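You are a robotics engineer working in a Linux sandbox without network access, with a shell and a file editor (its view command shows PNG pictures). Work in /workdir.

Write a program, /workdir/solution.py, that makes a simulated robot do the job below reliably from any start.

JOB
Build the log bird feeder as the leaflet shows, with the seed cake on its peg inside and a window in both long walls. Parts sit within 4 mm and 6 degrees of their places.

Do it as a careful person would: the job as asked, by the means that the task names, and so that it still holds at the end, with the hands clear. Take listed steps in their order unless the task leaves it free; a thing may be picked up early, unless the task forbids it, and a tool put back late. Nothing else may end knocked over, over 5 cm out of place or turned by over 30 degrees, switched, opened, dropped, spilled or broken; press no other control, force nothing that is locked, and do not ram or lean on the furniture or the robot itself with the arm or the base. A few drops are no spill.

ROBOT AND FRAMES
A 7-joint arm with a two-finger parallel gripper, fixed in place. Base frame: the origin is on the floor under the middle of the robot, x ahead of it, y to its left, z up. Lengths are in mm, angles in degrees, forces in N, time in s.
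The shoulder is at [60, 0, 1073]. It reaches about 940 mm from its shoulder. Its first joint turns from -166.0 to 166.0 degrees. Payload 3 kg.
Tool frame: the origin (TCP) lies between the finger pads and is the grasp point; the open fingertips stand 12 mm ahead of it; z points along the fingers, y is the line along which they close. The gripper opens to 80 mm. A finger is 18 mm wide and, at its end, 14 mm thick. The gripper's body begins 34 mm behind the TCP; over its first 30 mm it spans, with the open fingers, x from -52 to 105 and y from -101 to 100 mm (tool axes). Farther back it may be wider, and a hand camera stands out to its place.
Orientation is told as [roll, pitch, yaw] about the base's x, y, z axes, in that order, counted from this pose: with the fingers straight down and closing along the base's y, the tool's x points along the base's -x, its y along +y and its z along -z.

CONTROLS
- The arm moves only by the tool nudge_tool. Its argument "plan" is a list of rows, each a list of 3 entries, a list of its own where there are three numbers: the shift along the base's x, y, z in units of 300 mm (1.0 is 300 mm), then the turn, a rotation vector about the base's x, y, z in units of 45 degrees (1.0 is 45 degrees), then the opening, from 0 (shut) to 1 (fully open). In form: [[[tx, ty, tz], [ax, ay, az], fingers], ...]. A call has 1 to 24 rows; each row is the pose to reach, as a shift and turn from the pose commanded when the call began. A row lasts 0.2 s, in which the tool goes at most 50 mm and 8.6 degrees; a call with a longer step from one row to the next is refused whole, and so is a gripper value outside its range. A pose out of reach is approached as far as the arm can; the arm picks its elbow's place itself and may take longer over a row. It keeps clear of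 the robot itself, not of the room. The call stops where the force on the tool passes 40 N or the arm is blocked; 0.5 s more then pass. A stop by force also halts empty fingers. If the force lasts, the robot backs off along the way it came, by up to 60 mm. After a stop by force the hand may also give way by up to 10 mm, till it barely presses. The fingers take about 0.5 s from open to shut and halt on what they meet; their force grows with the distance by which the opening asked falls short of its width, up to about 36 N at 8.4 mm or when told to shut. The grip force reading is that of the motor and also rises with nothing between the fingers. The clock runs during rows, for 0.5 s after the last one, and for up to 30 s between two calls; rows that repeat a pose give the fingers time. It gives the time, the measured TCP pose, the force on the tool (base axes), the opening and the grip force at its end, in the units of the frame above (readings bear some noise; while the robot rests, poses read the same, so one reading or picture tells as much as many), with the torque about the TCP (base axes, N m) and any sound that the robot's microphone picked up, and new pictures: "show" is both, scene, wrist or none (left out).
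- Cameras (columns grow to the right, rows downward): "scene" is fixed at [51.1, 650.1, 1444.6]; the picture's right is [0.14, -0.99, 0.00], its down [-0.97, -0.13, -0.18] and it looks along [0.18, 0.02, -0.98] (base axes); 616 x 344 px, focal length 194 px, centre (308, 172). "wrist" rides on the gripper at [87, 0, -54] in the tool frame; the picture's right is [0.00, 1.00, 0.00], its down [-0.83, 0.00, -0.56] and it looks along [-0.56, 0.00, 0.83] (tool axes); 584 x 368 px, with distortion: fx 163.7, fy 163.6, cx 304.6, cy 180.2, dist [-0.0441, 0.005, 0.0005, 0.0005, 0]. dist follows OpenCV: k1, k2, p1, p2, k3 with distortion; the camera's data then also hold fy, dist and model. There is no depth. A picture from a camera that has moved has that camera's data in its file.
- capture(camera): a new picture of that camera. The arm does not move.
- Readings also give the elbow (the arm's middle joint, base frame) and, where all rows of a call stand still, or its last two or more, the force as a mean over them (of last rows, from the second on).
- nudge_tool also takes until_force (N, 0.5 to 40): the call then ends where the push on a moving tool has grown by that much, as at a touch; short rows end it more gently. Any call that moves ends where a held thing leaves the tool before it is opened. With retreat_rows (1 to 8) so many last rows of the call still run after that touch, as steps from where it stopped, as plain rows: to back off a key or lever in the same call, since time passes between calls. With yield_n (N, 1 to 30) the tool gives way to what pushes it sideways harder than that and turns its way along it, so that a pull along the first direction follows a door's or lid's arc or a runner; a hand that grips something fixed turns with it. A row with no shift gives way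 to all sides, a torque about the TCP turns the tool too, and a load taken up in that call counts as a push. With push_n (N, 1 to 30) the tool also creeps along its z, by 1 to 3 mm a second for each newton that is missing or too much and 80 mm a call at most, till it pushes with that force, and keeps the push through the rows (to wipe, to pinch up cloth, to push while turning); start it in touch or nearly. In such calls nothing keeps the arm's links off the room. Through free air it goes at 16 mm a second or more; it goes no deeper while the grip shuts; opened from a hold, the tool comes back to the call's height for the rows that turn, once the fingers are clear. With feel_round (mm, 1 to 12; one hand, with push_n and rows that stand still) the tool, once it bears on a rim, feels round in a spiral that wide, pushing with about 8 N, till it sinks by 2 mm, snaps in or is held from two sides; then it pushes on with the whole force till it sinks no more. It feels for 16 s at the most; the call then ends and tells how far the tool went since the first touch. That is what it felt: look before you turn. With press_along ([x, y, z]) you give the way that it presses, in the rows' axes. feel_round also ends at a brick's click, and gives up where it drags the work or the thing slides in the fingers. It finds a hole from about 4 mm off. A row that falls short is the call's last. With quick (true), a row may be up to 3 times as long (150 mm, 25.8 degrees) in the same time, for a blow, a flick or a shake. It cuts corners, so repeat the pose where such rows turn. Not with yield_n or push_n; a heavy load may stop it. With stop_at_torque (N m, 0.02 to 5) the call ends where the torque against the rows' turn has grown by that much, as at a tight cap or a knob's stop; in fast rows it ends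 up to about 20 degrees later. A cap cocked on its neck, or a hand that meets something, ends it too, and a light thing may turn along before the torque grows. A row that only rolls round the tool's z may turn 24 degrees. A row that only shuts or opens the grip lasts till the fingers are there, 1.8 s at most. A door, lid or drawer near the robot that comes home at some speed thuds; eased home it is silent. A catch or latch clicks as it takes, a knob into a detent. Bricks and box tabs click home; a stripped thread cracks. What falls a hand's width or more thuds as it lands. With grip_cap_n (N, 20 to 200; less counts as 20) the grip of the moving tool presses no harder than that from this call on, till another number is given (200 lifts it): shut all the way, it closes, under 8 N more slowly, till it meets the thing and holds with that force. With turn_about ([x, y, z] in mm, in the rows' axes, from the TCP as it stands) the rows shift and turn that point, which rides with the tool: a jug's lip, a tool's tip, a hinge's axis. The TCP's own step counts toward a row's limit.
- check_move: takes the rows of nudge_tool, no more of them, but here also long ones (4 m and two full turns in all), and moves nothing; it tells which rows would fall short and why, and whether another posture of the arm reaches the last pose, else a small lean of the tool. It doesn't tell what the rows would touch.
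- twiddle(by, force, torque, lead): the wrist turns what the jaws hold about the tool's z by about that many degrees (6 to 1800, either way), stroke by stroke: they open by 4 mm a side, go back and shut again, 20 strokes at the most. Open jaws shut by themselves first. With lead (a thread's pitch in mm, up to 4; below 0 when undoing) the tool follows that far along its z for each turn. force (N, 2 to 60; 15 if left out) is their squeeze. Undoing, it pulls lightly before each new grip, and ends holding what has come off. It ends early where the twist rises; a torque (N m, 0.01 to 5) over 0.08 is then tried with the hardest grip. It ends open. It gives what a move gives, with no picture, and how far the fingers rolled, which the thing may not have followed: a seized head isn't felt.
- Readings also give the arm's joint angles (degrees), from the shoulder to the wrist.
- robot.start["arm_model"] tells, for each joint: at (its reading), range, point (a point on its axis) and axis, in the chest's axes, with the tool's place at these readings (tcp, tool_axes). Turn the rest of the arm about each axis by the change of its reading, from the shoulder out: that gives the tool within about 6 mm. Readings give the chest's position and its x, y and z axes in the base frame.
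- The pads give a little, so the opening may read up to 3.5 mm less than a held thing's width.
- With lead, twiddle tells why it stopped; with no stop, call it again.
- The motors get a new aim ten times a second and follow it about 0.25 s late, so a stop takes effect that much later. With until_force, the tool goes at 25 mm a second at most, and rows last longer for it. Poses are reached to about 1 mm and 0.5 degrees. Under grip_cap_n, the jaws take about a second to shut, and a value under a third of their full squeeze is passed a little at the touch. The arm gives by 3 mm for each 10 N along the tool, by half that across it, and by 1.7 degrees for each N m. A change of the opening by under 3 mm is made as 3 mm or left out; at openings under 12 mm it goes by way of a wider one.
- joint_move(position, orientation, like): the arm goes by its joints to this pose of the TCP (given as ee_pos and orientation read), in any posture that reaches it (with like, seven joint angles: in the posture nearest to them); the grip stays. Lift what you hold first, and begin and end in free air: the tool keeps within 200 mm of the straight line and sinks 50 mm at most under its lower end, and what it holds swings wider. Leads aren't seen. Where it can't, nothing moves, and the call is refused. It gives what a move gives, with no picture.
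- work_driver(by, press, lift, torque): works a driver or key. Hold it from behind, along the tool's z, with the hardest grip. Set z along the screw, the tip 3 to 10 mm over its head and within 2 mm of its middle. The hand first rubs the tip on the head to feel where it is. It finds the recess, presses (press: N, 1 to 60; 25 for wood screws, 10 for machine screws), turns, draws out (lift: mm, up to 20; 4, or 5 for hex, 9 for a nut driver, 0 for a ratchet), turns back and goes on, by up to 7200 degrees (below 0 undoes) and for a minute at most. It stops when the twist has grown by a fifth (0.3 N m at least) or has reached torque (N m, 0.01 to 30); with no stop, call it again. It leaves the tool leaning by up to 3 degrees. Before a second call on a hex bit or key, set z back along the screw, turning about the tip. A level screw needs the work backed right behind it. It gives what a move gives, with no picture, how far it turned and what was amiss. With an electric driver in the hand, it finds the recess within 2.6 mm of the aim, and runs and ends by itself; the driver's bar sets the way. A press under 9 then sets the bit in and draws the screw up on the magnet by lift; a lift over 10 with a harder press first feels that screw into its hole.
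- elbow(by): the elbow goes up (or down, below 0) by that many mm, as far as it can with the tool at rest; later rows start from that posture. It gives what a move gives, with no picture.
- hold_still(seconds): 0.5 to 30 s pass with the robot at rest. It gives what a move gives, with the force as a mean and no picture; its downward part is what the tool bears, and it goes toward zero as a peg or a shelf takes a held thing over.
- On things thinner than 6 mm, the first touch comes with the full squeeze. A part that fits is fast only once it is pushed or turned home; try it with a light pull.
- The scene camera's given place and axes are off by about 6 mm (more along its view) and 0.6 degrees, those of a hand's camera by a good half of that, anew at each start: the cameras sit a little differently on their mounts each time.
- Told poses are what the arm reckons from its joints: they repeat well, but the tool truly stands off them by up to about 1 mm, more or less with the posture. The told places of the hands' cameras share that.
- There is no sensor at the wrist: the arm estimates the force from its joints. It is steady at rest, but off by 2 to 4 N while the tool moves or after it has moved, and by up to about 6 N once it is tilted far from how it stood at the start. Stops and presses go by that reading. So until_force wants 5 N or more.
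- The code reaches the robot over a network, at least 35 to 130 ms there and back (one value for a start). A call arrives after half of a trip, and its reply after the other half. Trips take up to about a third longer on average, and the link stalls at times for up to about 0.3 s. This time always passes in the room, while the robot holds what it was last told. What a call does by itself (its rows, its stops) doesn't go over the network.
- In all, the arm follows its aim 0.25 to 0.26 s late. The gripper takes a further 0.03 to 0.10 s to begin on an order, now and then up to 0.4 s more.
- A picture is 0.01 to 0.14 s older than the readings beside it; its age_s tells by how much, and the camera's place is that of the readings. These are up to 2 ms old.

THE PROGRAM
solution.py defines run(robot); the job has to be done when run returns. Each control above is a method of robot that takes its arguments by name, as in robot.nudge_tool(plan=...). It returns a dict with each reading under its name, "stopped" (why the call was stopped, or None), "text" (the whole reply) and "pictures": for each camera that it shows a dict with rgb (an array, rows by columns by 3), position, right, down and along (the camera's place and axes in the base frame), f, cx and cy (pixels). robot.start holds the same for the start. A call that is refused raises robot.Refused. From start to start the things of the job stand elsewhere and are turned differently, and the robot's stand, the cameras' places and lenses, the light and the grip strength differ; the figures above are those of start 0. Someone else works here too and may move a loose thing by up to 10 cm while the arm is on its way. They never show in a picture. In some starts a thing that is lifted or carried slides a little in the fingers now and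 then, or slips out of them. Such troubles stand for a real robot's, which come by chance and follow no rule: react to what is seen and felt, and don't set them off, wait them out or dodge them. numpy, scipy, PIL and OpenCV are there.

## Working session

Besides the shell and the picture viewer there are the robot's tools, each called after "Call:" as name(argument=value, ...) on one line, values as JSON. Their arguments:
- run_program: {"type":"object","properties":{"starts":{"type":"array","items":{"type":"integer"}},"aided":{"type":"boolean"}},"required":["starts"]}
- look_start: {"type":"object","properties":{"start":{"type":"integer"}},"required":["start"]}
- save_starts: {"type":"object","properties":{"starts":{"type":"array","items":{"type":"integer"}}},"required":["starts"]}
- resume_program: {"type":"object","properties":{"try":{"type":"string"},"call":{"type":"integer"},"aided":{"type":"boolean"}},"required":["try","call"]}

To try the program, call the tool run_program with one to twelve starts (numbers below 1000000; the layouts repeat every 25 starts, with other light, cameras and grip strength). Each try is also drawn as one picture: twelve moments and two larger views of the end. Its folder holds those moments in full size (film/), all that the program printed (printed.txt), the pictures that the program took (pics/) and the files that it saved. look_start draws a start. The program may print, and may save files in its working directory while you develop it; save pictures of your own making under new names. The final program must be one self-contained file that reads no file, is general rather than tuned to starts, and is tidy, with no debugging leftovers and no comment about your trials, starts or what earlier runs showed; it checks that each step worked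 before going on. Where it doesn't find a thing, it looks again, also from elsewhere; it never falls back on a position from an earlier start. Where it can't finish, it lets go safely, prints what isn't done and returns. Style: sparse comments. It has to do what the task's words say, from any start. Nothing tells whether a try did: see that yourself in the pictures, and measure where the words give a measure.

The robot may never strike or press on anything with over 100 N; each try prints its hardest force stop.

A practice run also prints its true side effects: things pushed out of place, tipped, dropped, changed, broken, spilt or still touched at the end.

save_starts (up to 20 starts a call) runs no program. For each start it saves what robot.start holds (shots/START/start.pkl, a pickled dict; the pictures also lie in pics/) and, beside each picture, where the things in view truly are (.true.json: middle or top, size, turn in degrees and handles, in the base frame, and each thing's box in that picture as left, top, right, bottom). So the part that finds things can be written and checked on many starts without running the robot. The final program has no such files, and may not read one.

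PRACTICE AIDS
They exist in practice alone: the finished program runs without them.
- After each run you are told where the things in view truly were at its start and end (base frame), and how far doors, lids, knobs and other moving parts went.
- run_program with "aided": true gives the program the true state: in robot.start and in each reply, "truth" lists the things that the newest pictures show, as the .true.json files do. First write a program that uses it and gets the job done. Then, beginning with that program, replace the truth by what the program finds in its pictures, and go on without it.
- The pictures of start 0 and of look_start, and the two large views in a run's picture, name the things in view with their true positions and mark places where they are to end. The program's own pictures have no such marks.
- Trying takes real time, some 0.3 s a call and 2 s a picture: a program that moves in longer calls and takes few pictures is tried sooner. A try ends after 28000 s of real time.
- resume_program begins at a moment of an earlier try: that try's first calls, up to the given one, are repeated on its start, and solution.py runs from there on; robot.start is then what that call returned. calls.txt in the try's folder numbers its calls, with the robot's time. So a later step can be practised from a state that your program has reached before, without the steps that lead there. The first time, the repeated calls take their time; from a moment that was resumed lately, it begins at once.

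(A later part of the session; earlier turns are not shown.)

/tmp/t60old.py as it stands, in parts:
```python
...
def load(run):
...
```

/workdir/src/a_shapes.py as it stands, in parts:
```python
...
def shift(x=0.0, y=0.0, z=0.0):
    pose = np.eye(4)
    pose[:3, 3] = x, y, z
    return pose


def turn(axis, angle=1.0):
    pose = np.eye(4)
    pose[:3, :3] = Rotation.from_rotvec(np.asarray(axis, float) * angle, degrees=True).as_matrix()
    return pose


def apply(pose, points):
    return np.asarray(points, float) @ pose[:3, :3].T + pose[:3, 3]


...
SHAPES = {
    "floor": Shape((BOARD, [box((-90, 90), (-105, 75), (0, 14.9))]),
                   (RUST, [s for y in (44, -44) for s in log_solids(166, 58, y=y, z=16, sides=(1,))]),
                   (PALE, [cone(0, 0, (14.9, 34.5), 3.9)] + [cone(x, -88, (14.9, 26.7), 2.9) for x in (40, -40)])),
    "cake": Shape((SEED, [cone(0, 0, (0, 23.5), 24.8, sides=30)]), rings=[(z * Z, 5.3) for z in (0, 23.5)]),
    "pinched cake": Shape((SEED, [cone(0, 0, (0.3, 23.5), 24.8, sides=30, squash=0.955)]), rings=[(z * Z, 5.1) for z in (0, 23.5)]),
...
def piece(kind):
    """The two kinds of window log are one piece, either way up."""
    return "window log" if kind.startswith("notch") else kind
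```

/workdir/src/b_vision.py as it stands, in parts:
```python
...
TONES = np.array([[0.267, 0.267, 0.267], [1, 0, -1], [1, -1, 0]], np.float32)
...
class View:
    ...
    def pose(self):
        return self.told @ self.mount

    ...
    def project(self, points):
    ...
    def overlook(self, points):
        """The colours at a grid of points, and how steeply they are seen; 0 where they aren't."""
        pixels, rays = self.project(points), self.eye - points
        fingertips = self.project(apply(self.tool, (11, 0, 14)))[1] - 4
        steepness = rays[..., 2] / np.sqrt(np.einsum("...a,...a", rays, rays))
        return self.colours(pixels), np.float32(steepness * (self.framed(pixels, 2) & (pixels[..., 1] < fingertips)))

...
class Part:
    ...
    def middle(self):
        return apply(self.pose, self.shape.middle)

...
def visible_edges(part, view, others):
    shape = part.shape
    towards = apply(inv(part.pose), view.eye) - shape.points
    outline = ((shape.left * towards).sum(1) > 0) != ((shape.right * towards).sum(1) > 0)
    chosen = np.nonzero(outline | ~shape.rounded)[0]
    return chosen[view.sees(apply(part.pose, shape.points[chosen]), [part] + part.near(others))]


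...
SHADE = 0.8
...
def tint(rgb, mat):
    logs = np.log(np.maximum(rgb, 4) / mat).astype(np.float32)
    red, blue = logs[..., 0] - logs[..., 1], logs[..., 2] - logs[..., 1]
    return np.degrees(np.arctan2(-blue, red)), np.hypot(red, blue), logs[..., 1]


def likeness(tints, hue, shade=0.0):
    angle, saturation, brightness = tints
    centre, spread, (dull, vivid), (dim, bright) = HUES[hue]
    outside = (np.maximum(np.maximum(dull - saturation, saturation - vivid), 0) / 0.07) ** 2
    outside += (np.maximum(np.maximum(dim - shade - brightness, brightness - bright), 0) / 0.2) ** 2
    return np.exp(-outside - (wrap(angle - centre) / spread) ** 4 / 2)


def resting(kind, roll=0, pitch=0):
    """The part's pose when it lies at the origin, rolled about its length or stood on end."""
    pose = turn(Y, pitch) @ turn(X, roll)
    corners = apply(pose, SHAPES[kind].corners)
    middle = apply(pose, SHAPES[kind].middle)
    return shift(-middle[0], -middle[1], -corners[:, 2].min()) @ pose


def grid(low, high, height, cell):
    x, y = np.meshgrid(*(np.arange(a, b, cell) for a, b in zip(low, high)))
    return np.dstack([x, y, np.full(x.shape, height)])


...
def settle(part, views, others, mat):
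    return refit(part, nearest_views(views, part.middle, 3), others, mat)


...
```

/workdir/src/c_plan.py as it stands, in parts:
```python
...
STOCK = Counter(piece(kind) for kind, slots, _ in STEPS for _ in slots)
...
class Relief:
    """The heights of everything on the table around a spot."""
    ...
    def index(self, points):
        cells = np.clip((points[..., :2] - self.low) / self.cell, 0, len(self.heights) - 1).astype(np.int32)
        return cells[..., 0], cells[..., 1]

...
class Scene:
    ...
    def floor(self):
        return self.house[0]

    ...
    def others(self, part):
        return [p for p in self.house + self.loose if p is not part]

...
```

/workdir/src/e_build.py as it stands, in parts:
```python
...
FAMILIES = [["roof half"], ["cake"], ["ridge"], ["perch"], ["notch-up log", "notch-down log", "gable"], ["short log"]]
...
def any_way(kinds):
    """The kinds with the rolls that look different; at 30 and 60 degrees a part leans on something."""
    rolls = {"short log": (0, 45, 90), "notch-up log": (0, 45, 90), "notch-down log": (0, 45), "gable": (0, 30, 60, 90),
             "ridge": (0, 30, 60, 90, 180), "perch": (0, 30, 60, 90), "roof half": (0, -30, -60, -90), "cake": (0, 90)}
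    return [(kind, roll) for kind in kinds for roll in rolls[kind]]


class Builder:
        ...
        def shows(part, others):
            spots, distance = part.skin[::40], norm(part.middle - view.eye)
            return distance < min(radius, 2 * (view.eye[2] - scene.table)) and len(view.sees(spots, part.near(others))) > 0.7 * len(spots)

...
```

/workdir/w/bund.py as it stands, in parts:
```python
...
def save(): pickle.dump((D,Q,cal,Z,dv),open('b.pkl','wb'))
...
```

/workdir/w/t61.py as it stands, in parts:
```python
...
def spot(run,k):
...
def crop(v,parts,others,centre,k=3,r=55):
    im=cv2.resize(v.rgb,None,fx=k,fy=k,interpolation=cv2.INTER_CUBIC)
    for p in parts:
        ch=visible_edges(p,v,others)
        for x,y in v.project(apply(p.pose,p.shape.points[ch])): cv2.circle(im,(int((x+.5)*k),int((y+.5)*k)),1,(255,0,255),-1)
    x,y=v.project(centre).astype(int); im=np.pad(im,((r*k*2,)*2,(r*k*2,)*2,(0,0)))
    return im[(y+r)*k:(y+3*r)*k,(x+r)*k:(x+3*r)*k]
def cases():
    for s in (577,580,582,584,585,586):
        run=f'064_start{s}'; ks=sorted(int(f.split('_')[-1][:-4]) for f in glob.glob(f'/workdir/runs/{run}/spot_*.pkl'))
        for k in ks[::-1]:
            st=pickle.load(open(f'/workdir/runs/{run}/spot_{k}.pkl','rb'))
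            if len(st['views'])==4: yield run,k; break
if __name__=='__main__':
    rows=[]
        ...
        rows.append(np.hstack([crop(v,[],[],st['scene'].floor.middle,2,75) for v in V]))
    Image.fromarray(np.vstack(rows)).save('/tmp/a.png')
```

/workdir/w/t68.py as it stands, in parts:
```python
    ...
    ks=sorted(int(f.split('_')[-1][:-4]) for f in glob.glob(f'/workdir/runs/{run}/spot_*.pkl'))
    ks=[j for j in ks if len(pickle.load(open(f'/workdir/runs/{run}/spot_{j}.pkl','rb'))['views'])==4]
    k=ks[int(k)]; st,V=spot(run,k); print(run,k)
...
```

View /workdir/w/a.png

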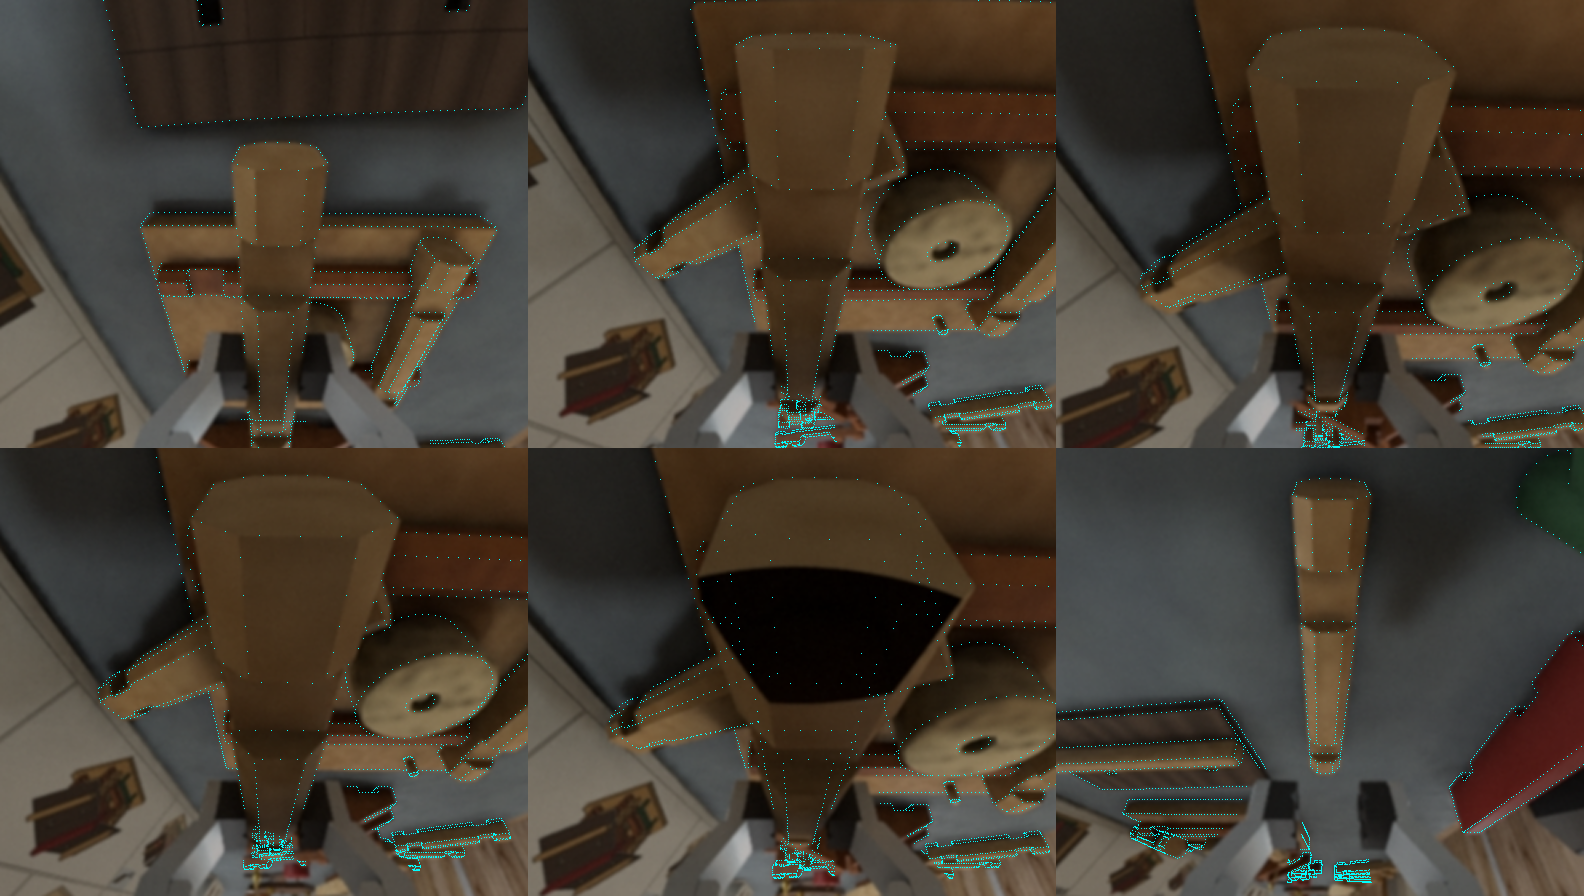

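```bash
cd /workdir/w; for s in 577 580 582 583 584 586; do echo "== $s"; grep -n "DROP\|LANDED\|spotted\|SEARCHED" ../runs/067_start$s/log.txt | cut -c1-200 | head -14; ls ../runs/067_start$s/spot_* | wc -l; done; cat /workdir/src/a_shapes.py
```

```text
== 577
130: 165  246  396 #### DROP notch-down log 4 [0. 0. 0.] 32
134: 170  251  404    spotted 1 (260, 0.55, (0,)) [('notch-down log', array([348., 401., 806.]), 0.61, array([0.01, 0.  , 1.  ]), True)]
135: 170  251  404   SEARCHED [('notch-down log', array([348., 401., 806.]), 0.61, array([0.01, 0.  , 1.  ]), True)] missing []
136: 170  251  404 #### LANDED [('notch-down log', array([  2., -44.,  65.]), array([0.01, 0.  , 1.  ]), 0.61)]
186: 233  341  554 #### DROP perch 6 [17. 24. -0.] 94
190: 238  346  563    spotted 1 (260, 0.55, (0,)) []
192: 244  356  585    spotted 4 (260, 0.4, (0, 25, 60, 95)) []
194: 258  374  622    spotted 7 (2000, 0.15, (0, 25)) [('perch', array([297., 456., 762.]), 0.61, array([-0.07,  1.  ,  0.01]), True)]
196: 260  386  637    spotted 1 (260, 0.55, (0,)) []
198: 264  392  651    spotted 3 (260, 0.4, (0, 25, 60, 95)) []
199: 264  392  651   SEARCHED [] missing [('perch', 1)]
200: 264  392  651 #### LANDED []
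203: 266  397  656    spotted 1 (260, 0.55, (0,)) []
205: 272  406  673    spotted 4 (260, 0.4, (0, 25, 60, 95)) []
11
== 580
23:  33   56   86 #### DROP short log 1 [-2. -8. -0.] 44
28:  38   62   94    spotted 1 (260, 0.55, (0,)) []
31:  44   72  120    spotted 4 (260, 0.4, (0, 25, 60, 95)) []
34:  58   96  162    spotted 7 (2000, 0.15, (0, 25)) [('short log', array([335., 431., 770.]), 0.23, array([ 0.  , -0.04,  1.  ]), True), ('short log', array([-151.,  855.,  753.]), 0.16, array([ 0., 
37:  60  114  174    spotted 1 (260, 0.55, (0,)) []
40:  64  120  189    spotted 3 (260, 0.4, (0, 25, 60, 95)) [('short log', array([342., 430., 774.]), 0.65, array([0.  , 0.69, 0.72]), True)]
41:  64  120  189   SEARCHED [('short log', array([342., 430., 774.]), 0.65, array([0.  , 0.69, 0.72]), True)] missing []
42:  64  120  189 #### LANDED [('short log', array([-56.,  -8.,  34.]), array([0.  , 0.69, 0.72]), 0.65)]
49:  73  146  209    spotted 1 (260, 0.55, (0,)) []
50:  73  146  209   SEARCHED [] missing []
58:  78  156  219    spotted 1 (260, 0.55, (0,)) []
61:  84  164  254    spotted 4 (260, 0.4, (0, 25, 60, 95)) []
64:  98  192  300    spotted 7 (2000, 0.15, (0, 25)) [('short log', array([-155.,  855.,  753.]), 0.17, array([0., 0., 1.]), False), ('short log', array([-263.,  966.,  753.]), 0.17, array([-0.,  0., 
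67: 100  208  311    spotted 1 (260, 0.55, (0,)) []
13
== 582
82: 110  162  245 #### DROP short log 3 [0. 0. 0.] 39
87: 115  167  250    spotted 1 (260, 0.55, (0,)) [('short log', array([437., 445., 794.]), 0.84, array([-0.01,  0.  ,  1.  ]), True)]
88: 115  167  250   SEARCHED [('short log', array([437., 445., 794.]), 0.84, array([-0.01,  0.  ,  1.  ]), True)] missing []
89: 115  167  250 #### LANDED [('short log', array([58., -1., 54.]), array([-0.01,  0.  ,  1.  ]), 0.84)]
183: 231  323  477 #### DROP perch 6 [57. 12. -0.] 94
187: 236  330  484    spotted 1 (260, 0.55, (0,)) []
189: 242  339  502    spotted 4 (260, 0.4, (0, 25, 60, 95)) []
191: 256  355  538    spotted 7 (2000, 0.15, (0, 25)) [('perch', array([390., 381., 771.]), 0.19, array([0.26, 0.96, 0.13]), True)]
193: 258  365  551    spotted 1 (260, 0.55, (0,)) []
195: 262  371  565    spotted 3 (260, 0.4, (0, 25, 60, 95)) []
196: 262  371  565   SEARCHED [] missing [('perch', 1)]
197: 262  371  565 #### LANDED []
200: 264  376  570    spotted 1 (260, 0.55, (0,)) []
202: 270  385  584    spotted 4 (260, 0.4, (0, 25, 60, 95)) []
11
== 583
39:  51   78  123    spotted 1 (260, 0.55, (0,)) [('short log', array([209., 499., 749.]), 0.61, array([ 0.,  1., -0.]), False)]
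40:  51   78  123   SEARCHED [('short log', array([209., 499., 749.]), 0.61, array([ 0.,  1., -0.]), False)] missing []
122: 148  228  348 #### DROP short log 3 [  0. -13.   0.] 44
126: 153  233  354    spotted 1 (260, 0.55, (0,)) []
128: 159  242  388    spotted 4 (260, 0.4, (0, 25, 60, 95)) []
130: 173  270  439    spotted 7 (2000, 0.15, (0, 25)) [('short log', array([399., 342., 798.]), 0.27, array([-0.04, -0.  ,  1.  ]), True)]
132: 175  287  452    spotted 1 (260, 0.55, (0,)) []
134: 179  294  473    spotted 3 (260, 0.4, (0, 25, 60, 95)) []
135: 179  294  473   SEARCHED [] missing [('short log', 1)]
136: 179  294  473 #### LANDED []
145: 190  319  499    spotted 1 (260, 0.55, (0,)) [('short log', array([378., 384., 752.]), 0.56, array([-0.,  0.,  1.]), False)]
147: 196  328  520    spotted 4 (260, 0.4, (0, 25, 60, 95)) []
149: 210  352  567    spotted 7 (2000, 0.15, (0, 25)) [('short log', array([399., 342., 798.]), 0.24, array([-0.05, -0.01,  1.  ]), True), ('short log', array([ -9., 766., 749.]), np.float64(0.15), ar
151: 212  366  580    spotted 1 (260, 0.55, (0,)) []
13
== 584
96: 122  179  260 #### DROP short log 3 [0. 0. 0.] 33
100: 127  186  266    spotted 1 (260, 0.55, (0,)) [('short log', array([548., 502., 794.]), 0.57, array([-0.01,  0.  ,  1.  ]), True)]
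101: 127  186  266   SEARCHED [('short log', array([548., 502., 794.]), 0.57, array([-0.01,  0.  ,  1.  ]), True)] missing []
102: 127  186  266 #### LANDED [('short log', array([-58.,   1.,  53.]), array([-0.01,  0.  ,  1.  ]), 0.57)]
280: 350  541  906 #### DROP roof half 9 [-6.  7.  0.] 72
284: 355  549  921    spotted 1 (260, 0.55, (0,)) []
286: 361  561  963    spotted 4 (260, 0.4, (0, 25, 60, 95)) []
289: 378  606 1044    spotted 7 (2000, 0.15, (0, 25)) [('roof half', array([778., 514., 779.]), 0.26, array([ 0.08, -0.43,  0.9 ]), True)]
291: 380  641 1074    spotted 1 (260, 0.55, (0,)) []
293: 384  651 1110    spotted 3 (260, 0.4, (0, 25, 60, 95)) []
294: 384  651 1110   SEARCHED [] missing [('roof half', 1)]
295: 384  651 1110 #### LANDED []
298: 386  677 1137    spotted 1 (260, 0.55, (0,)) []
300: 392  692 1187    spotted 4 (260, 0.4, (0, 25, 60, 95)) [('roof half', array([602., 528., 793.]), 0.66, array([-0.  , -0.91,  0.42]), True)]
8
== 586
86: 106  159  258 #### DROP short log 3 [-64. -20.  -0.] 44
91: 111  165  264    spotted 1 (260, 0.55, (0,)) []
94: 117  174  298    spotted 4 (260, 0.4, (0, 25, 60, 95)) [('short log', array([263., 397., 768.]), 0.47, array([ 0.03, -0.01,  1.  ]), True)]
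95: 117  174  298   SEARCHED [('short log', array([263., 397., 768.]), 0.47, array([ 0.03, -0.01,  1.  ]), True)] missing []
96: 117  174  298 #### LANDED [('short log', array([ 174., -141.,   28.]), array([ 0.03, -0.01,  1.  ]), 0.47)]
103: 122  193  315    spotted 1 (260, 0.55, (0,)) []
106: 128  202  349    spotted 4 (260, 0.4, (0, 25, 60, 95)) []
109: 142  230  395    spotted 7 (2000, 0.15, (0, 25)) [('short log', array([437., 344., 793.]), 0.2, array([-0.02,  0.  ,  1.  ]), True), ('short log', array([534., 410., 794.]), 0.15, array([ 0.  , -
112: 144  244  408    spotted 1 (260, 0.55, (0,)) []
115: 148  250  439    spotted 3 (260, 0.4, (0, 25, 60, 95)) []
118: 150  265  450    spotted 1 (260, 0.55, (0,)) []
121: 154  271  463    spotted 3 (260, 0.4, (0, 25, 60, 95)) [('short log', array([479., 398., 793.]), 0.7, array([-0.,  0.,  1.]), True)]
122: 154  271  463   SEARCHED [('short log', array([479., 398., 793.]), 0.7, array([-0.,  0.,  1.]), True)] missing []
255: 316  496  906 #### DROP gable 7 [-37.  14.   0.] 69
15
"""Builds the log bird feeder in the leaflet's order, guided by the hand camera. Units: mm, degrees, N."""
import contextlib
import copy
import functools
import itertools
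from collections import Counter, namedtuple

import cv2
import numpy as np
from numpy.linalg import inv
from scipy.optimize import least_squares
from scipy.spatial.transform import Rotation

X, Y, Z = np.eye(3)


# ---------------------------------------------------------------- poses

def shift(x=0.0, y=0.0, z=0.0):
    pose = np.eye(4)
    pose[:3, 3] = x, y, z
    return pose


def turn(axis, angle=1.0):
    pose = np.eye(4)
    pose[:3, :3] = Rotation.from_rotvec(np.asarray(axis, float) * angle, degrees=True).as_matrix()
    return pose


def apply(pose, points):
    return np.asarray(points, float) @ pose[:3, :3].T + pose[:3, 3]


def gap(start, goal):
    """Shift and rotation vector from one pose to another, in base axes."""
    rotvec = Rotation.from_matrix(goal[:3, :3] @ start[:3, :3].T).as_rotvec(degrees=True)
    return goal[:3, 3] - start[:3, 3], rotvec


def moved(pose, step, rotvec=(0, 0, 0)):
    out = pose.copy()
    out[:3, :3] = turn(rotvec)[:3, :3] @ pose[:3, :3]
    out[:3, 3] += step
    return out


def norm(v):
    return np.linalg.norm(v, axis=-1)


def wrap(angle, period=360):
    return (angle + period / 2) % period - period / 2


def heading(v):
    return np.degrees(np.arctan2(v[1], v[0]))


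def corner(a, b, opposite):
    """The angle between two sides of a triangle."""
    return np.degrees(np.arccos(np.clip((a * a + b * b - opposite ** 2) / (2 * a * b), -1, 1)))


# ---------------------------------------------------------------- solids, as lists of bounding planes

def plane(normal, point):
    normal = np.array(normal, float) / norm(normal)
    return [*normal, normal @ point]


def box(xs, ys, zs):
    return [side for axis, span in zip((X, Y, Z), (xs, ys, zs))
            for side in ([*-axis, -min(span)], [*axis, max(span)])]


def cone(x, y, zs, radius, top=None, sides=18, squash=1.0):
    lean, scale = 0 if top is None else (radius - top) / (zs[1] - zs[0]), np.array([squash, 1, 1])
    ring = [np.array([np.cos(a), np.sin(a), 0]) for a in np.arange(sides) * 2 * np.pi / sides]
    return [[0, 0, -1, -zs[0]], [0, 0, 1, zs[1]]] + [plane(d / scale + lean * Z, d * scale * radius + (x, y, zs[0])) for d in ring]


def log_solids(length, notch, window=0, y=0.0, z=12.0, sides=(1, -1)):
    """An octagonal log with its axis at (y, z); `window` is the side that is cut out, 1 for the top."""
    half, ys = length / 2, (y - 9, y + 9)
    bevels = [plane((0, a, b), (0, y + 4.5 * a, z + 12 * b)) for a in (1, -1) for b in (1, -1)]
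    ramp = lambda d: [plane((-d * 13.4, 0, 7.2 * window), (d * 27, 0, z - 1.4 * window))]
    core = (z - 6 * window, z - 1.4 * window) if window else (z - 6 if -1 in sides else z - 1, z + 6)
    solids = [box((-half, half), ys, core)]
    for s in sides:
        zs = (z + 6 * s, z + 12 * s)
        solids += [box((d * (notch + 9.5), d * half), ys, zs) + bevels for d in (1, -1)]
        if s == window:
            solids += [box((0, d * (notch - 9.5)), ys, zs) + bevels + ramp(d) for d in (1, -1)]
            solids += [box((0, d * half), ys, (z - 1.4 * s, z + 6 * s)) + ramp(d) for d in (1, -1)]
        else:
            solids.append(box((9.5 - notch, notch - 9.5), ys, zs) + bevels)
    return solids


def feet(half, notch, width, depth):
    spans = ((-half, -notch - 9.8), (9.8 - notch, notch - 9.8), (notch + 9.8, half))
    return [box(xs, (-width, width), (0, depth)) for xs in spans]


class Shape:
    """A union of coloured convex solids, with sample points on its edges and faces."""

    def __init__(self, *groups, rings=(), spacing=3.0):
        self.solids = [np.array(s, float) for _, solids in groups for s in solids]
        hues = [hue for hue, solids in groups for _ in solids]
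        edges, faces, corners, skin = [], [], [], []
        for planes, hue in zip(self.solids, hues):
            ends = []
            for i, j, a, b in self.segments(planes):
                ends += [a, b]
                count = max(1, round(norm(b - a) / spacing))
                along = (b - a) / norm(b - a)
                points = a + np.outer((np.arange(count) + 0.5) / count, b - a)
                edges += [(p, along, planes[i, :3], planes[j, :3]) for p in points[self.creased(points, planes[i, :3], along)]]
            corners += ends
            faces += [(p, side[:3], hue) for side in planes for p in self.face_points(planes, side, np.array(ends), 7, 14)]
            skin += [self.face_points(planes, side, np.array(ends), spacing, 200) for side in planes]
        for centre, radius in rings:
            for a in np.arange(12) * np.pi / 6:
                out = np.array([np.cos(a), np.sin(a), 0])
                edges.append((centre + radius * out, np.cross(Z, out), Z, -out))
        self.points, self.along, self.left, self.right = (np.array(column) for column in zip(*edges))
        self.rounded = (self.left * self.right).sum(1) > 0.92
        self.spots, self.normals, self.hues = (np.array(column) for column in zip(*faces))
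        self.corners = np.unique(np.round(corners, 2), axis=0)
        self.skin = np.vstack(skin + [self.points, self.corners]).astype(np.float32)
        self.low, self.high = self.corners.min(0), self.corners.max(0)
        self.middle = (self.low + self.high) / 2
        self.radius = norm(self.corners - self.middle).max()

    @staticmethod
    def segments(planes):
        for i, j in itertools.combinations(range(len(planes)), 2):
            along = np.cross(planes[i, :3], planes[j, :3])
            if norm(along) < 1e-6:
                continue
            along /= norm(along)
            point = np.linalg.solve([planes[i, :3], planes[j, :3], along], [planes[i, 3], planes[j, 3], 0])
            room, rate = planes[:, 3] - planes[:, :3] @ point, planes[:, :3] @ along
            if (room[abs(rate) < 1e-9] < -1e-6).any():
                continue
            first, last = (room[rate < -1e-9] / rate[rate < -1e-9]).max(), (room[rate > 1e-9] / rate[rate > 1e-9]).min()
            if last - first > 0.4:
                yield i, j, point + first * along, point + last * along

    def creased(self, points, normal, along):
        angles = (np.arange(48) + 0.5) * np.pi / 24
        circle = np.outer(np.cos(angles), normal) + np.outer(np.sin(angles), np.cross(along, normal))
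        filled = (self.distance(points[:, None] + 0.15 * circle) < 1e-6).mean(1)
        return (abs(filled - 0.5) > 0.03) & (filled < 0.97)

    def face_points(self, planes, side, corners, spacing, most):
        corners = corners[abs(corners @ side[:3] - side[3]) < 1e-4]
        if len(corners) < 3:
            return np.zeros((0, 3))
        u = np.cross(side[:3], Y if abs(side[0]) > 0.9 else X)
        axes = np.array([u, np.cross(side[:3], u)]) / norm(u)
        flat = corners @ axes.T
        ticks = [a + (b - a) * (np.arange(n) + 0.5) / n
                 for a, b in zip(flat.min(0), flat.max(0)) for n in [int(np.clip((b - a) / spacing, 1, most))]]
        points = np.array(list(itertools.product(*ticks))) @ axes + side[:3] * side[3]
        points = points[(points @ planes[:, :3].T < planes[:, 3] + 1e-4).all(1)]
        return points[self.distance(points + 0.3 * side[:3]) > 0]

    def distance(self, points):
        """A lower bound of the distance to the shape; below zero inside it."""
        return np.min([(points @ planes[:, :3].T - planes[:, 3]).max(-1) for planes in self.solids], axis=0)

    def hides(self, points, eye):
        hidden = np.zeros(len(points), bool)
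        rays = eye - points
        rays[abs(rays) < 1e-9] = 1e-9
        a, b = (self.low - points) / rays, (self.high - points) / rays
        near = np.nonzero(np.maximum(np.minimum(a, b).max(1), 0) <= np.maximum(a, b).min(1) + 1e-6)[0]
        points, rays = points[near], rays[near] / norm(rays[near])[:, None]
        for planes in self.solids if len(near) else ():
            rate = rays @ planes[:, :3].T
            reach = (planes[:, 3] - 0.03 - points @ planes[:, :3].T) / np.where(abs(rate) < 1e-9, 1e-9, rate)
            enter, leave = np.where(rate < -1e-9, reach, -1e9).max(1), np.where(rate > -1e-9, reach, 1e9).min(1)
            hidden[near] |= (enter < leave) & (leave > 0.4)
        return hidden


# ---------------------------------------------------------------- the kit

PALE, BOARD, RUST, DARK, SEED, RED, GREEN, MAT, PAPER = range(9)
SLOPE = 24.0


def gable_solids():
    solids = feet(82.8, 58, 9, 6)
    for d in (1, -1):
        roof = [plane((d * np.tan(np.radians(SLOPE)), 0, 1), (d * 82.8, 0, 15.6))]
        solids += [box((0, d * 82.8), (-9, 9), (6, 35.6)) + roof, box((d * 7.6, d * 82.8), (-9, 9), (35.6, 60)) + roof]
    return solids


def roof_solids():
    spans = ((-81.8, -48.35), (-39.65, 39.65), (48.35, 81.8))
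    return ([box(xs, (-52.8, -20.4), (0, 6.5)) for xs in [(-81.8, 81.8)]] + [box(xs, (-20.4, -8.8), (0, 6.5)) for xs in spans]
            + [box((-81.8, 81.8), (-8.8, 52.8), (0, 6.5))])


# Each part has x along its length and its origin under its middle; the floor's is under the cake's peg.
SHAPES = {
    "floor": Shape((BOARD, [box((-90, 90), (-105, 75), (0, 14.9))]),
                   (RUST, [s for y in (44, -44) for s in log_solids(166, 58, y=y, z=16, sides=(1,))]),
                   (PALE, [cone(0, 0, (14.9, 34.5), 3.9)] + [cone(x, -88, (14.9, 26.7), 2.9) for x in (40, -40)])),
    "cake": Shape((SEED, [cone(0, 0, (0, 23.5), 24.8, sides=30)]), rings=[(z * Z, 5.3) for z in (0, 23.5)]),
    "pinched cake": Shape((SEED, [cone(0, 0, (0.3, 23.5), 24.8, sides=30, squash=0.955)]), rings=[(z * Z, 5.1) for z in (0, 23.5)]),
    "short log": Shape((PALE, log_solids(138, 44))),
    "notch-up log": Shape((RUST, log_solids(166, 58, window=1))),
    "notch-down log": Shape((RUST, log_solids(166, 58, window=-1))),
    "perch": Shape((GREEN, [s for x in (40, -40) for s in (cone(x, 0, (0, 31.8), 7.9), cone(x, 0, (31.8, 34.9), 7.9, 4.9))]
                    + [box((-40, 40), (-4.8, 4.8), (18.6, 28.6))])),
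    "gable": Shape((RUST, gable_solids()), (PALE, [cone(x, 0, (30, 47.6), 3) for x in (45, -45)])),
    "ridge": Shape((RED, feet(85.5, 44, 6.8, 7.6) + [box((-85.5, 85.5), (-6.8, 6.8), (7.6, 39.6))])),
    "roof half": Shape((DARK, roof_solids()), (PALE, [box((-81.3, 81.3), (11.3, 22.6), (6.5, 19.4))])),
    "leaflet": Shape((PAPER, [box((-210, 210), (0, 300), (5, 265))
                              + [plane((0, d * 3 ** 0.5, 1), (0, 150, 264.8)) for d in (1, -1)]]), spacing=4),
}


def piece(kind):
    """The two kinds of window log are one piece, either way up."""
    return "window log" if kind.startswith("notch") else kind
```

```bash
cd /workdir/w; cat > t70.py <<'E'
from t61 import *
import time
def stray_edges(views, known, low, high, table, cell=2.0):
    volume = []
    masks = []
    for view in views:
        mask = np.ones(view.image.shape[:2], np.float32)
        for part in known:
            x, y = np.round(view.project(apply(part.pose, part.shape.points[visible_edges(part, view, known)]))).astype(int).T
            mask[y, x] = 0
        masks.append(cv2.erode(mask, np.ones((3, 3))))
    for height in range(0, 180, 4):
        points, layer = grid(low, high, table + height, cell), 0
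        for view, mask in zip(views, masks):
            rgb, steepness = view.overlook(points)
            tones = np.log(rgb + 10) @ TONES.T
            edges = ((cv2.Sobel(tones, -1, 0, 1) - 1j * cv2.Sobel(tones, -1, 1, 0)) ** 2).sum(-1)
            layer = layer + edges / (abs(edges) + K ** 2) * (steepness > 0.4) * cv2.remap(mask, np.float32(view.project(points)), None, cv2.INTER_LINEAR)
        volume.append(layer / len(views))
    return np.array(volume, np.complex64)
K=float(os.environ.get('K',0.3))
def rummage(family, views, known, centre, table, count=12):
    low = centre[:2] - 240
    volume = stray_edges(views, known, low, low + 480, table)
    volume = np.array([cv2.GaussianBlur(l.real,(0,0),0.8)+1j*cv2.GaussianBlur(l.imag,(0,0),0.8) for l in volume])
    relief = Relief([p.skin for p in known], table, centre, 240, 2.0)
    tops = cv2.dilate(relief.heights, np.ones((5, 5)))
    spots = grid(centre[:2] - 130, centre[:2] + 130, 0, 4).reshape(-1, 3)
    out = []
    for kind, roll in family:
        shape, rest = SHAPES[kind], resting(kind, roll)
        along, up = shape.along @ rest[:3, :3].T, (shape.left + shape.right) @ rest[2, :3]
        chosen = np.nonzero((abs(along[:, 2]) < 0.7) & (up > 0.2) & ~shape.rounded)[0]
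        chosen = chosen[::len(chosen) // 80 + 1]
        edges, along = apply(rest, shape.points[chosen]), along[chosen]
        xs = np.linspace(-1, 1, 20) * shape.high[0]
        for yaw in range(0, 360 if roll % 180 or kind == "roof half" else 180, 4):
            spin = turn(Z, yaw)[:3, :3]
            t = tops[relief.index(spots[:, None] + xs[:, None] * spin[:, 0])]
            slopes = ((t[:, None, 10:] - t[:, :10, None]) / (xs[10:] - xs[:10, None]))
            heights = (t[:, None, 10:] - slopes * xs[10:]).reshape(len(spots), -1)
            best = heights.argmax(1); tilt = np.arctan(slopes.reshape(len(spots), -1)[np.arange(len(spots)), best])[:, None]; h = heights.max(1)[:, None]
            x = edges[:, 0] * np.cos(tilt) - edges[:, 2] * np.sin(tilt); z = h + edges[:, 0] * np.sin(tilt) + edges[:, 2] * np.cos(tilt)
            px = spots[:, :1] + x * spin[0, 0] + edges[:, 1] * spin[0, 1]; py = spots[:, 1:2] + x * spin[1, 0] + edges[:, 1] * spin[1, 1]
            d = along @ spin.T; d = (d[:, 0] + 1j * d[:, 1]) ** 2
            v = volume[np.clip(np.round((z - table) / 4).astype(int), 0, 44), np.clip(np.round((py - low[1]) / 2).astype(int), 0, 239), np.clip(np.round((px - low[0]) / 2).astype(int), 0, 239)]
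            s = (v * d.conj()).real.mean(1)
            k = s.argmax()
            out.append((s[k], Part(kind, shift(*spots[k, :2], h[k, 0]) @ turn(Z, yaw) @ turn(Y, -np.degrees(tilt[k, 0])) @ rest, True), roll, yaw))
    return sorted(out, key=lambda o: -o[0])[:count], volume
CASES=[('577',0),('580',0),('580',1),('582',0),('583',0),('583',1),('584',0),('586',1),('586',-1),('575',0),('575',1)]
def case(s,k,R='067'):
    run=f'{R}_start{s}'
    ks=sorted(int(f.split('_')[-1][:-4]) for f in glob.glob(f'/workdir/runs/{run}/spot_*.pkl'))
    ks=[j for j in ks if len(pickle.load(open(f'/workdir/runs/{run}/spot_{j}.pkl','rb'))['views'])==4]
    st,V=spot(run,ks[k]); sc=st['scene']
    known=sc.others(None)
    have=Counter(piece(p.kind) for p in known)
    kinds=[k for f in FAMILIES for k in f if have[piece(k)]<STOCK[piece(k)]]
    return st,V,sc,known,kinds
if __name__=='__main__':
    rows=[]
    for s,k in [CASES[int(a)] for a in sys.argv[1:]]:
        st,V,sc,known,kinds=case(s,k); t=time.time()
        near=sc.floor.near(known)+[sc.floor]
        c,vol=rummage(any_way(kinds),V,near,sc.floor.middle,sc.table); t1=time.time()-t
        print(s,k,kinds,'%.1f s'%t1)
        for sco,p,roll,yaw in c:
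            m0=p.middle; settle(p,V,known,st['mat']); settle(p,V,known,st['mat']); print('   %.3f'%sco,roll,yaw,m0.round(),'->',p.middle.round(),'%.2f'%p.score,p.pose[2,:3])
        best=max([o[1] for o in c],key=lambda p:p.score)
        rows.append(np.hstack([cv2.resize(crop(v,[best],known,sc.floor.middle+20*Z,2,100),(380,380),interpolation=cv2.INTER_AREA) for v in V]))
    Image.fromarray(np.vstack(rows)).save('/tmp/a.png')
E
python3 t70.py 0 1 3 4
```

```text
577 0 ['perch'] 4.1 s
   0.459 90 128 [298. 453. 772.] -> [298. 454. 769.] 0.25 [-0.32  0.95 -0.01]
   0.406 90 124 [298. 449. 774.] -> [299. 452. 767.] 0.29 [-0.28  0.96  0.03]
   0.385 90 132 [293. 445. 771.] -> [293. 444. 774.] 0.16 [-0.34  0.93 -0.11]
   0.378 90 180 [363. 291. 749.] -> [364. 297. 741.] 0.00 [0.01 1.   0.06]
   0.372 90 120 [294. 453. 772.] -> [293. 457. 771.] 0.28 [-0.33  0.94  0.05]
   0.368 90 176 [359. 291. 749.] -> [362. 298. 742.] 0.00 [0.06 1.   0.03]
   0.358 90 244 [362. 532. 787.] -> [360. 527. 792.] 0.00 [ 0.64  0.77 -0.05]
   0.356 90 240 [362. 531. 783.] -> [363. 529. 787.] 0.00 [0.59 0.81 0.  ]
   0.356 90 172 [335. 295. 749.] -> [336. 299. 746.] 0.00 [0.09 1.   0.04]
   0.356 90 196 [307. 527. 749.] -> [308. 529. 747.] 0.02 [ 0.13  0.99 -0.08]
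   0.349 90 200 [307. 527. 749.] -> [309. 527. 748.] 0.03 [0.17 0.98 0.08]
   0.347 90 184 [367. 295. 749.] -> [364. 299. 745.] 0.00 [-0.12  0.99  0.11]
580 0 ['short log'] 3.1 s
   0.431 45 44 [272. 538. 752.] -> [273. 534. 759.] 0.00 [0.05 0.72 0.7 ]
   0.413 45 40 [279. 533. 762.] -> [280. 531. 766.] 0.01 [0.22 0.71 0.67]
   0.411 45 48 [280. 546. 752.] -> [280. 546. 754.] 0.00 [-0.05  0.75  0.66]
   0.411 45 36 [279. 533. 762.] -> [279. 533. 764.] 0.01 [0.12 0.79 0.59]
   0.406 90 48 [280. 562. 750.] -> [278. 562. 750.] 0.03 [ 0.05  1.   -0.04]
   0.403 90 224 [268. 550. 750.] -> [269. 551. 746.] 0.01 [-0.05  1.   -0.03]
   0.401 90 228 [280. 562. 750.] -> [278. 562. 750.] 0.03 [-0.05  1.    0.04]
   0.397 90 44 [268. 550. 750.] -> [269. 551. 746.] 0.01 [0.05 1.   0.03]
   0.388 45 224 [268. 550. 752.] -> [267. 551. 750.] 0.02 [-0.05  0.76  0.64]
   0.388 90 40 [280. 562. 750.] -> [282. 561. 751.] 0.02 [-0.08  1.    0.03]
   0.386 45 228 [272. 550. 752.] -> [273. 554. 746.] 0.01 [0.07 0.81 0.58]
   0.386 90 220 [268. 550. 750.] -> [270. 549. 754.] 0.03 [0.03 0.99 0.11]
582 0 ['perch'] 3.9 s
   0.505 90 144 [387. 381. 773.] -> [389. 382. 774.] 0.18 [0.15 0.98 0.12]
   0.473 90 140 [377. 386. 775.] -> [379. 389. 772.] 0.08 [-0.07  0.99  0.15]
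   0.468 90 148 [391. 377. 772.] -> [390. 381. 772.] 0.18 [0.2  0.97 0.14]
   0.433 90 136 [377. 386. 775.] -> [378. 389. 774.] 0.06 [0.08 1.   0.01]
   0.417 90 132 [377. 386. 775.] -> [376. 387. 776.] 0.04 [ 0.01  1.   -0.01]
   0.410 90 232 [478. 411. 752.] -> [475. 417. 744.] 0.00 [0.08 1.   0.05]
   0.405 90 156 [391. 370. 770.] -> [390. 370. 769.] 0.05 [0.27 0.96 0.02]
   0.402 90 152 [369. 382. 775.] -> [368. 384. 774.] 0.03 [-0.12  0.99  0.06]
   0.401 90 236 [482. 419. 752.] -> [480. 424. 739.] 0.00 [0.05 0.99 0.12]
   0.400 0 144 [393. 382. 773.] -> [393. 385. 775.] 0.69 [-0.   -0.01  1.  ]
   0.391 90 228 [473. 406. 749.] -> [469. 412. 744.] 0.00 [-0.01  1.    0.06]
   0.390 90 160 [399. 370. 769.] -> [400. 369. 765.] 0.03 [ 0.15  0.99 -0.03]
583 0 ['short log'] 3.1 s
   0.378 45 316 [359. 220. 752.] -> [359. 220. 752.] 0.17 [0.09 0.9  0.42]
   0.366 45 136 [311. 264. 752.] -> [312. 264. 751.] 0.14 [-0.14  0.62  0.77]
   0.361 45 320 [327. 248. 752.] -> [327. 248. 749.] 0.11 [0.02 0.76 0.65]
   0.351 45 140 [318. 261. 762.] -> [316. 262. 757.] 0.17 [-0.21  0.41  0.89]
   0.347 45 132 [327. 244. 752.] -> [331. 248. 760.] 0.18 [-0.14  0.42  0.9 ]
   0.344 45 312 [359. 228. 767.] -> [359. 231. 770.] 0.12 [-0.05  0.89  0.46]
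   0.328 90 136 [331. 244. 749.] -> [334. 246. 755.] 0.14 [-0.2   0.94  0.27]
   0.324 90 316 [359. 216. 749.] -> [362. 219. 757.] 0.16 [ 0.11  0.97 -0.23]
   0.319 45 128 [332. 246. 765.] -> [335. 247. 764.] 0.17 [-0.01  0.41  0.91]
   0.318 45 324 [331. 252. 767.] -> [329. 251. 763.] 0.05 [0.   0.73 0.68]
   0.317 90 132 [355. 232. 764.] -> [355. 233. 767.] 0.13 [0.07 0.98 0.19]
   0.314 45 328 [333. 249. 766.] -> [330. 250. 760.] 0.09 [0.19 0.88 0.43]
```

View /tmp/a.png

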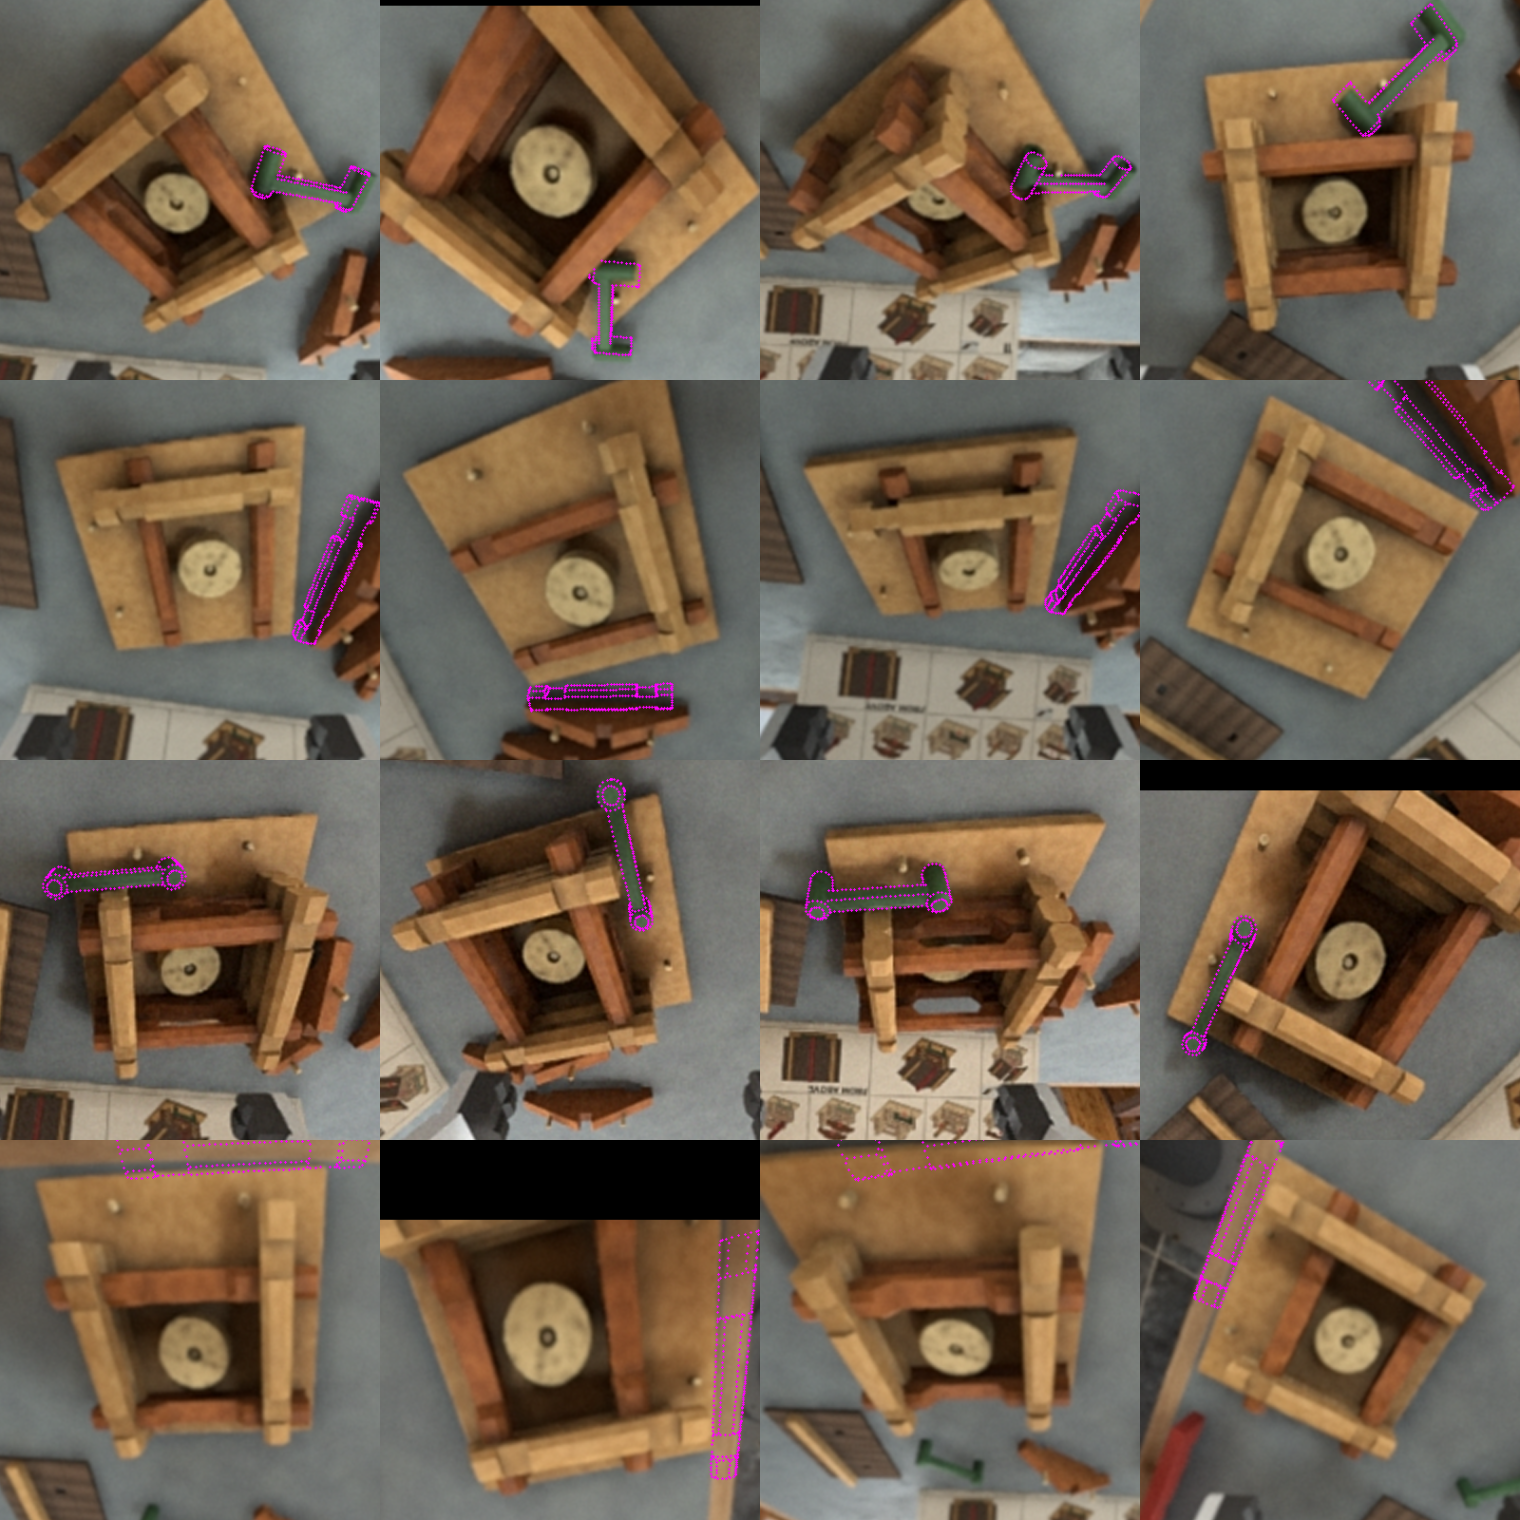

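```bash
cd /workdir/w; cat > t71.py <<'E'
from t61 import *
import time
K=float(os.environ.get('K',0.3)); BL=float(os.environ.get('BL',0.8)); ER=int(os.environ.get('ER',3)); STEP=int(os.environ.get('STEP',4))
def strangeness(views, known, low, high, table, hue, mat):
    """By height, row and column: the edges that no known part explains (as doubled directions), and how well the hue shows."""
    edges, colours = 0, 0
    points = np.array([grid(low, high, table + height, 2.0) for height in range(0, 180, 4)])
    for view in views:
        mask = np.ones(view.image.shape[:2], np.float32)
        for part in known:
            x, y = np.round(view.project(apply(part.pose, part.shape.points[visible_edges(part, view, known)]))).astype(int).T
            mask[y, x] = 0
        flat = points.reshape(-1, *points.shape[2:])
        rgb, steepness = view.overlook(flat)
        tones = np.log(rgb + 10) @ TONES.T
        e = ((cv2.Sobel(tones, -1, 0, 1) - 1j * cv2.Sobel(tones, -1, 1, 0)) ** 2).sum(-1)
        e *= (steepness > 0.4) * cv2.remap(cv2.erode(mask, np.ones((ER, ER))), np.float32(view.project(flat)), None, cv2.INTER_LINEAR) / (abs(e) + K ** 2)
        edges = edges + cv2.GaussianBlur(e.real,(0,0),BL)+1j*cv2.GaussianBlur(e.imag,(0,0),BL)
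        colours = colours + likeness(tint(rgb, mat), hue, SHADE)
    return (edges / len(views)).reshape(points.shape[:3]), (colours / len(views)).reshape(points.shape[:3])

def rummage(family, views, known, centre, table, mat, count=12):
    low = centre[:2] - 240
    edges, colours = strangeness(views, known, low, low + 480, table, SHAPES[family[0][0]].hues[0], mat)
    relief = Relief([p.skin for p in known], table, centre, 240, 2.0)
    tops = cv2.dilate(cv2.erode(cv2.morphologyEx(relief.heights, cv2.MORPH_CLOSE, np.ones((3,3))), np.ones((5, 5))), np.ones((7, 7)))
    spots = grid(centre[:2] - 140, centre[:2] + 140, 0, STEP).reshape(-1, 3)
    out = []
    for kind, roll in family:
        shape, rest = SHAPES[kind], resting(kind, roll)
        along, up = shape.along @ rest[:3, :3].T, (shape.left + shape.right) @ rest[2, :3]
        usable = (abs(along[:, 2]) < 0.7) & (up > 0.2) & ~shape.rounded
        sets = [np.nonzero(usable & c)[0] for c in (abs(along[:, 0]) > 0.7, abs(along[:, 0]) <= 0.7)]
        sets = [c[np.linspace(0, len(c) - 1, 40).astype(int)] for c in sets]
        f = np.nonzero((shape.normals @ rest[2, :3] > 0.5) & (shape.hues == shape.hues[0]))[0]; f = f[np.linspace(0, len(f) - 1, 20).astype(int)]
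        chosen = np.concatenate(sets)
        pts, along = apply(rest, np.vstack([shape.points[chosen], shape.spots[f]])), along[chosen]
        xs = np.linspace(-1, 1, 20) * shape.high[0]
        for yaw in range(0, 360 if roll % 180 or kind == "roof half" else 180, 4):
            spin = turn(Z, yaw)[:3, :3]
            t = tops[relief.index(spots[:, None] + xs[:, None] * spin[:, 0])]
            slopes = ((t[:, None, 10:] - t[:, :10, None]) / (xs[10:] - xs[:10, None]))
            heights = (t[:, None, 10:] - slopes * xs[10:]).reshape(len(spots), -1)
            best = heights.argmax(1); tilt = np.arctan(slopes.reshape(len(spots), -1)[np.arange(len(spots)), best])[:, None]; h = heights.max(1)[:, None]
            x = pts[:, 0] * np.cos(tilt) - pts[:, 2] * np.sin(tilt); z = h + pts[:, 0] * np.sin(tilt) + pts[:, 2] * np.cos(tilt)
            px = spots[:, :1] + x * spin[0, 0] + pts[:, 1] * spin[0, 1]; py = spots[:, 1:2] + x * spin[1, 0] + pts[:, 1] * spin[1, 1]
            d = along @ spin.T; d = (d[:, 0] + 1j * d[:, 1]) ** 2
            idx = np.clip(np.round((z - table) / 4).astype(int), 0, 44), np.clip(np.round((py - low[1]) / 2).astype(int), 0, 239), np.clip(np.round((px - low[0]) / 2).astype(int), 0, 239)
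            e = (edges[idx][:, :80] * d.conj()).real
            s = np.sqrt(e[:, :40].mean(1).clip(0) * (e[:, 40:].mean(1) + 0.05).clip(0)) * colours[idx][:, 80:].mean(1) * (h[:, 0] > table + 3)
            k = s.argmax()
            out.append((s[k], Part(kind, shift(*spots[k, :2], h[k, 0]) @ turn(Z, yaw) @ turn(Y, -np.degrees(tilt[k, 0])) @ rest, True), roll, yaw))
    return sorted(out, key=lambda o: -o[0])[:count]
from t70 import CASES, case
if __name__=='__main__':
    rows=[]
    for s,k in [CASES[int(a)] for a in sys.argv[1:]]:
        st,V,sc,known,kinds=case(s,k); t=time.time()
        near=sc.floor.near(known)+[sc.floor]
        c=rummage(any_way(kinds),V,near,sc.floor.middle,sc.table,st['mat'],10); t1=time.time()-t
        print(s,k,kinds,'%.1f s'%t1)
        for sco,p,roll,yaw in c:
            m0=p.middle; settle(p,V,known,st['mat']); settle(p,V,known,st['mat']); print('   %.3f'%sco,roll,yaw,m0.round(),'->',p.middle.round(),'%.2f'%p.score,p.pose[2,:3])
        best=max([o[1] for o in c],key=lambda p:p.score)
        rows.append(np.hstack([cv2.resize(crop(v,[best],known,sc.floor.middle+20*Z,2,100),(380,380),interpolation=cv2.INTER_AREA) for v in V]))
    Image.fromarray(np.vstack(rows)).save('/tmp/a.png')
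E
python3 t71.py 0 1 3 4 6 7 8
```

```text
Traceback (most recent call last):
  File "/workdir/w/t71.py", line 60, in <module>
    c=rummage(any_way(kinds),V,near,sc.floor.middle,sc.table,st['mat'],10); t1=time.time()-t
  File "/workdir/w/t71.py", line 34, in rummage
    sets = [c[np.linspace(0, len(c) - 1, 40).astype(int)] for c in sets]
            ~^^^^^^^^^^^^^^^^^^^^^^^^^^^^^^^^^^^^^^^^^^^^
IndexError: index 0 is out of bounds for axis 0 with size 0
```

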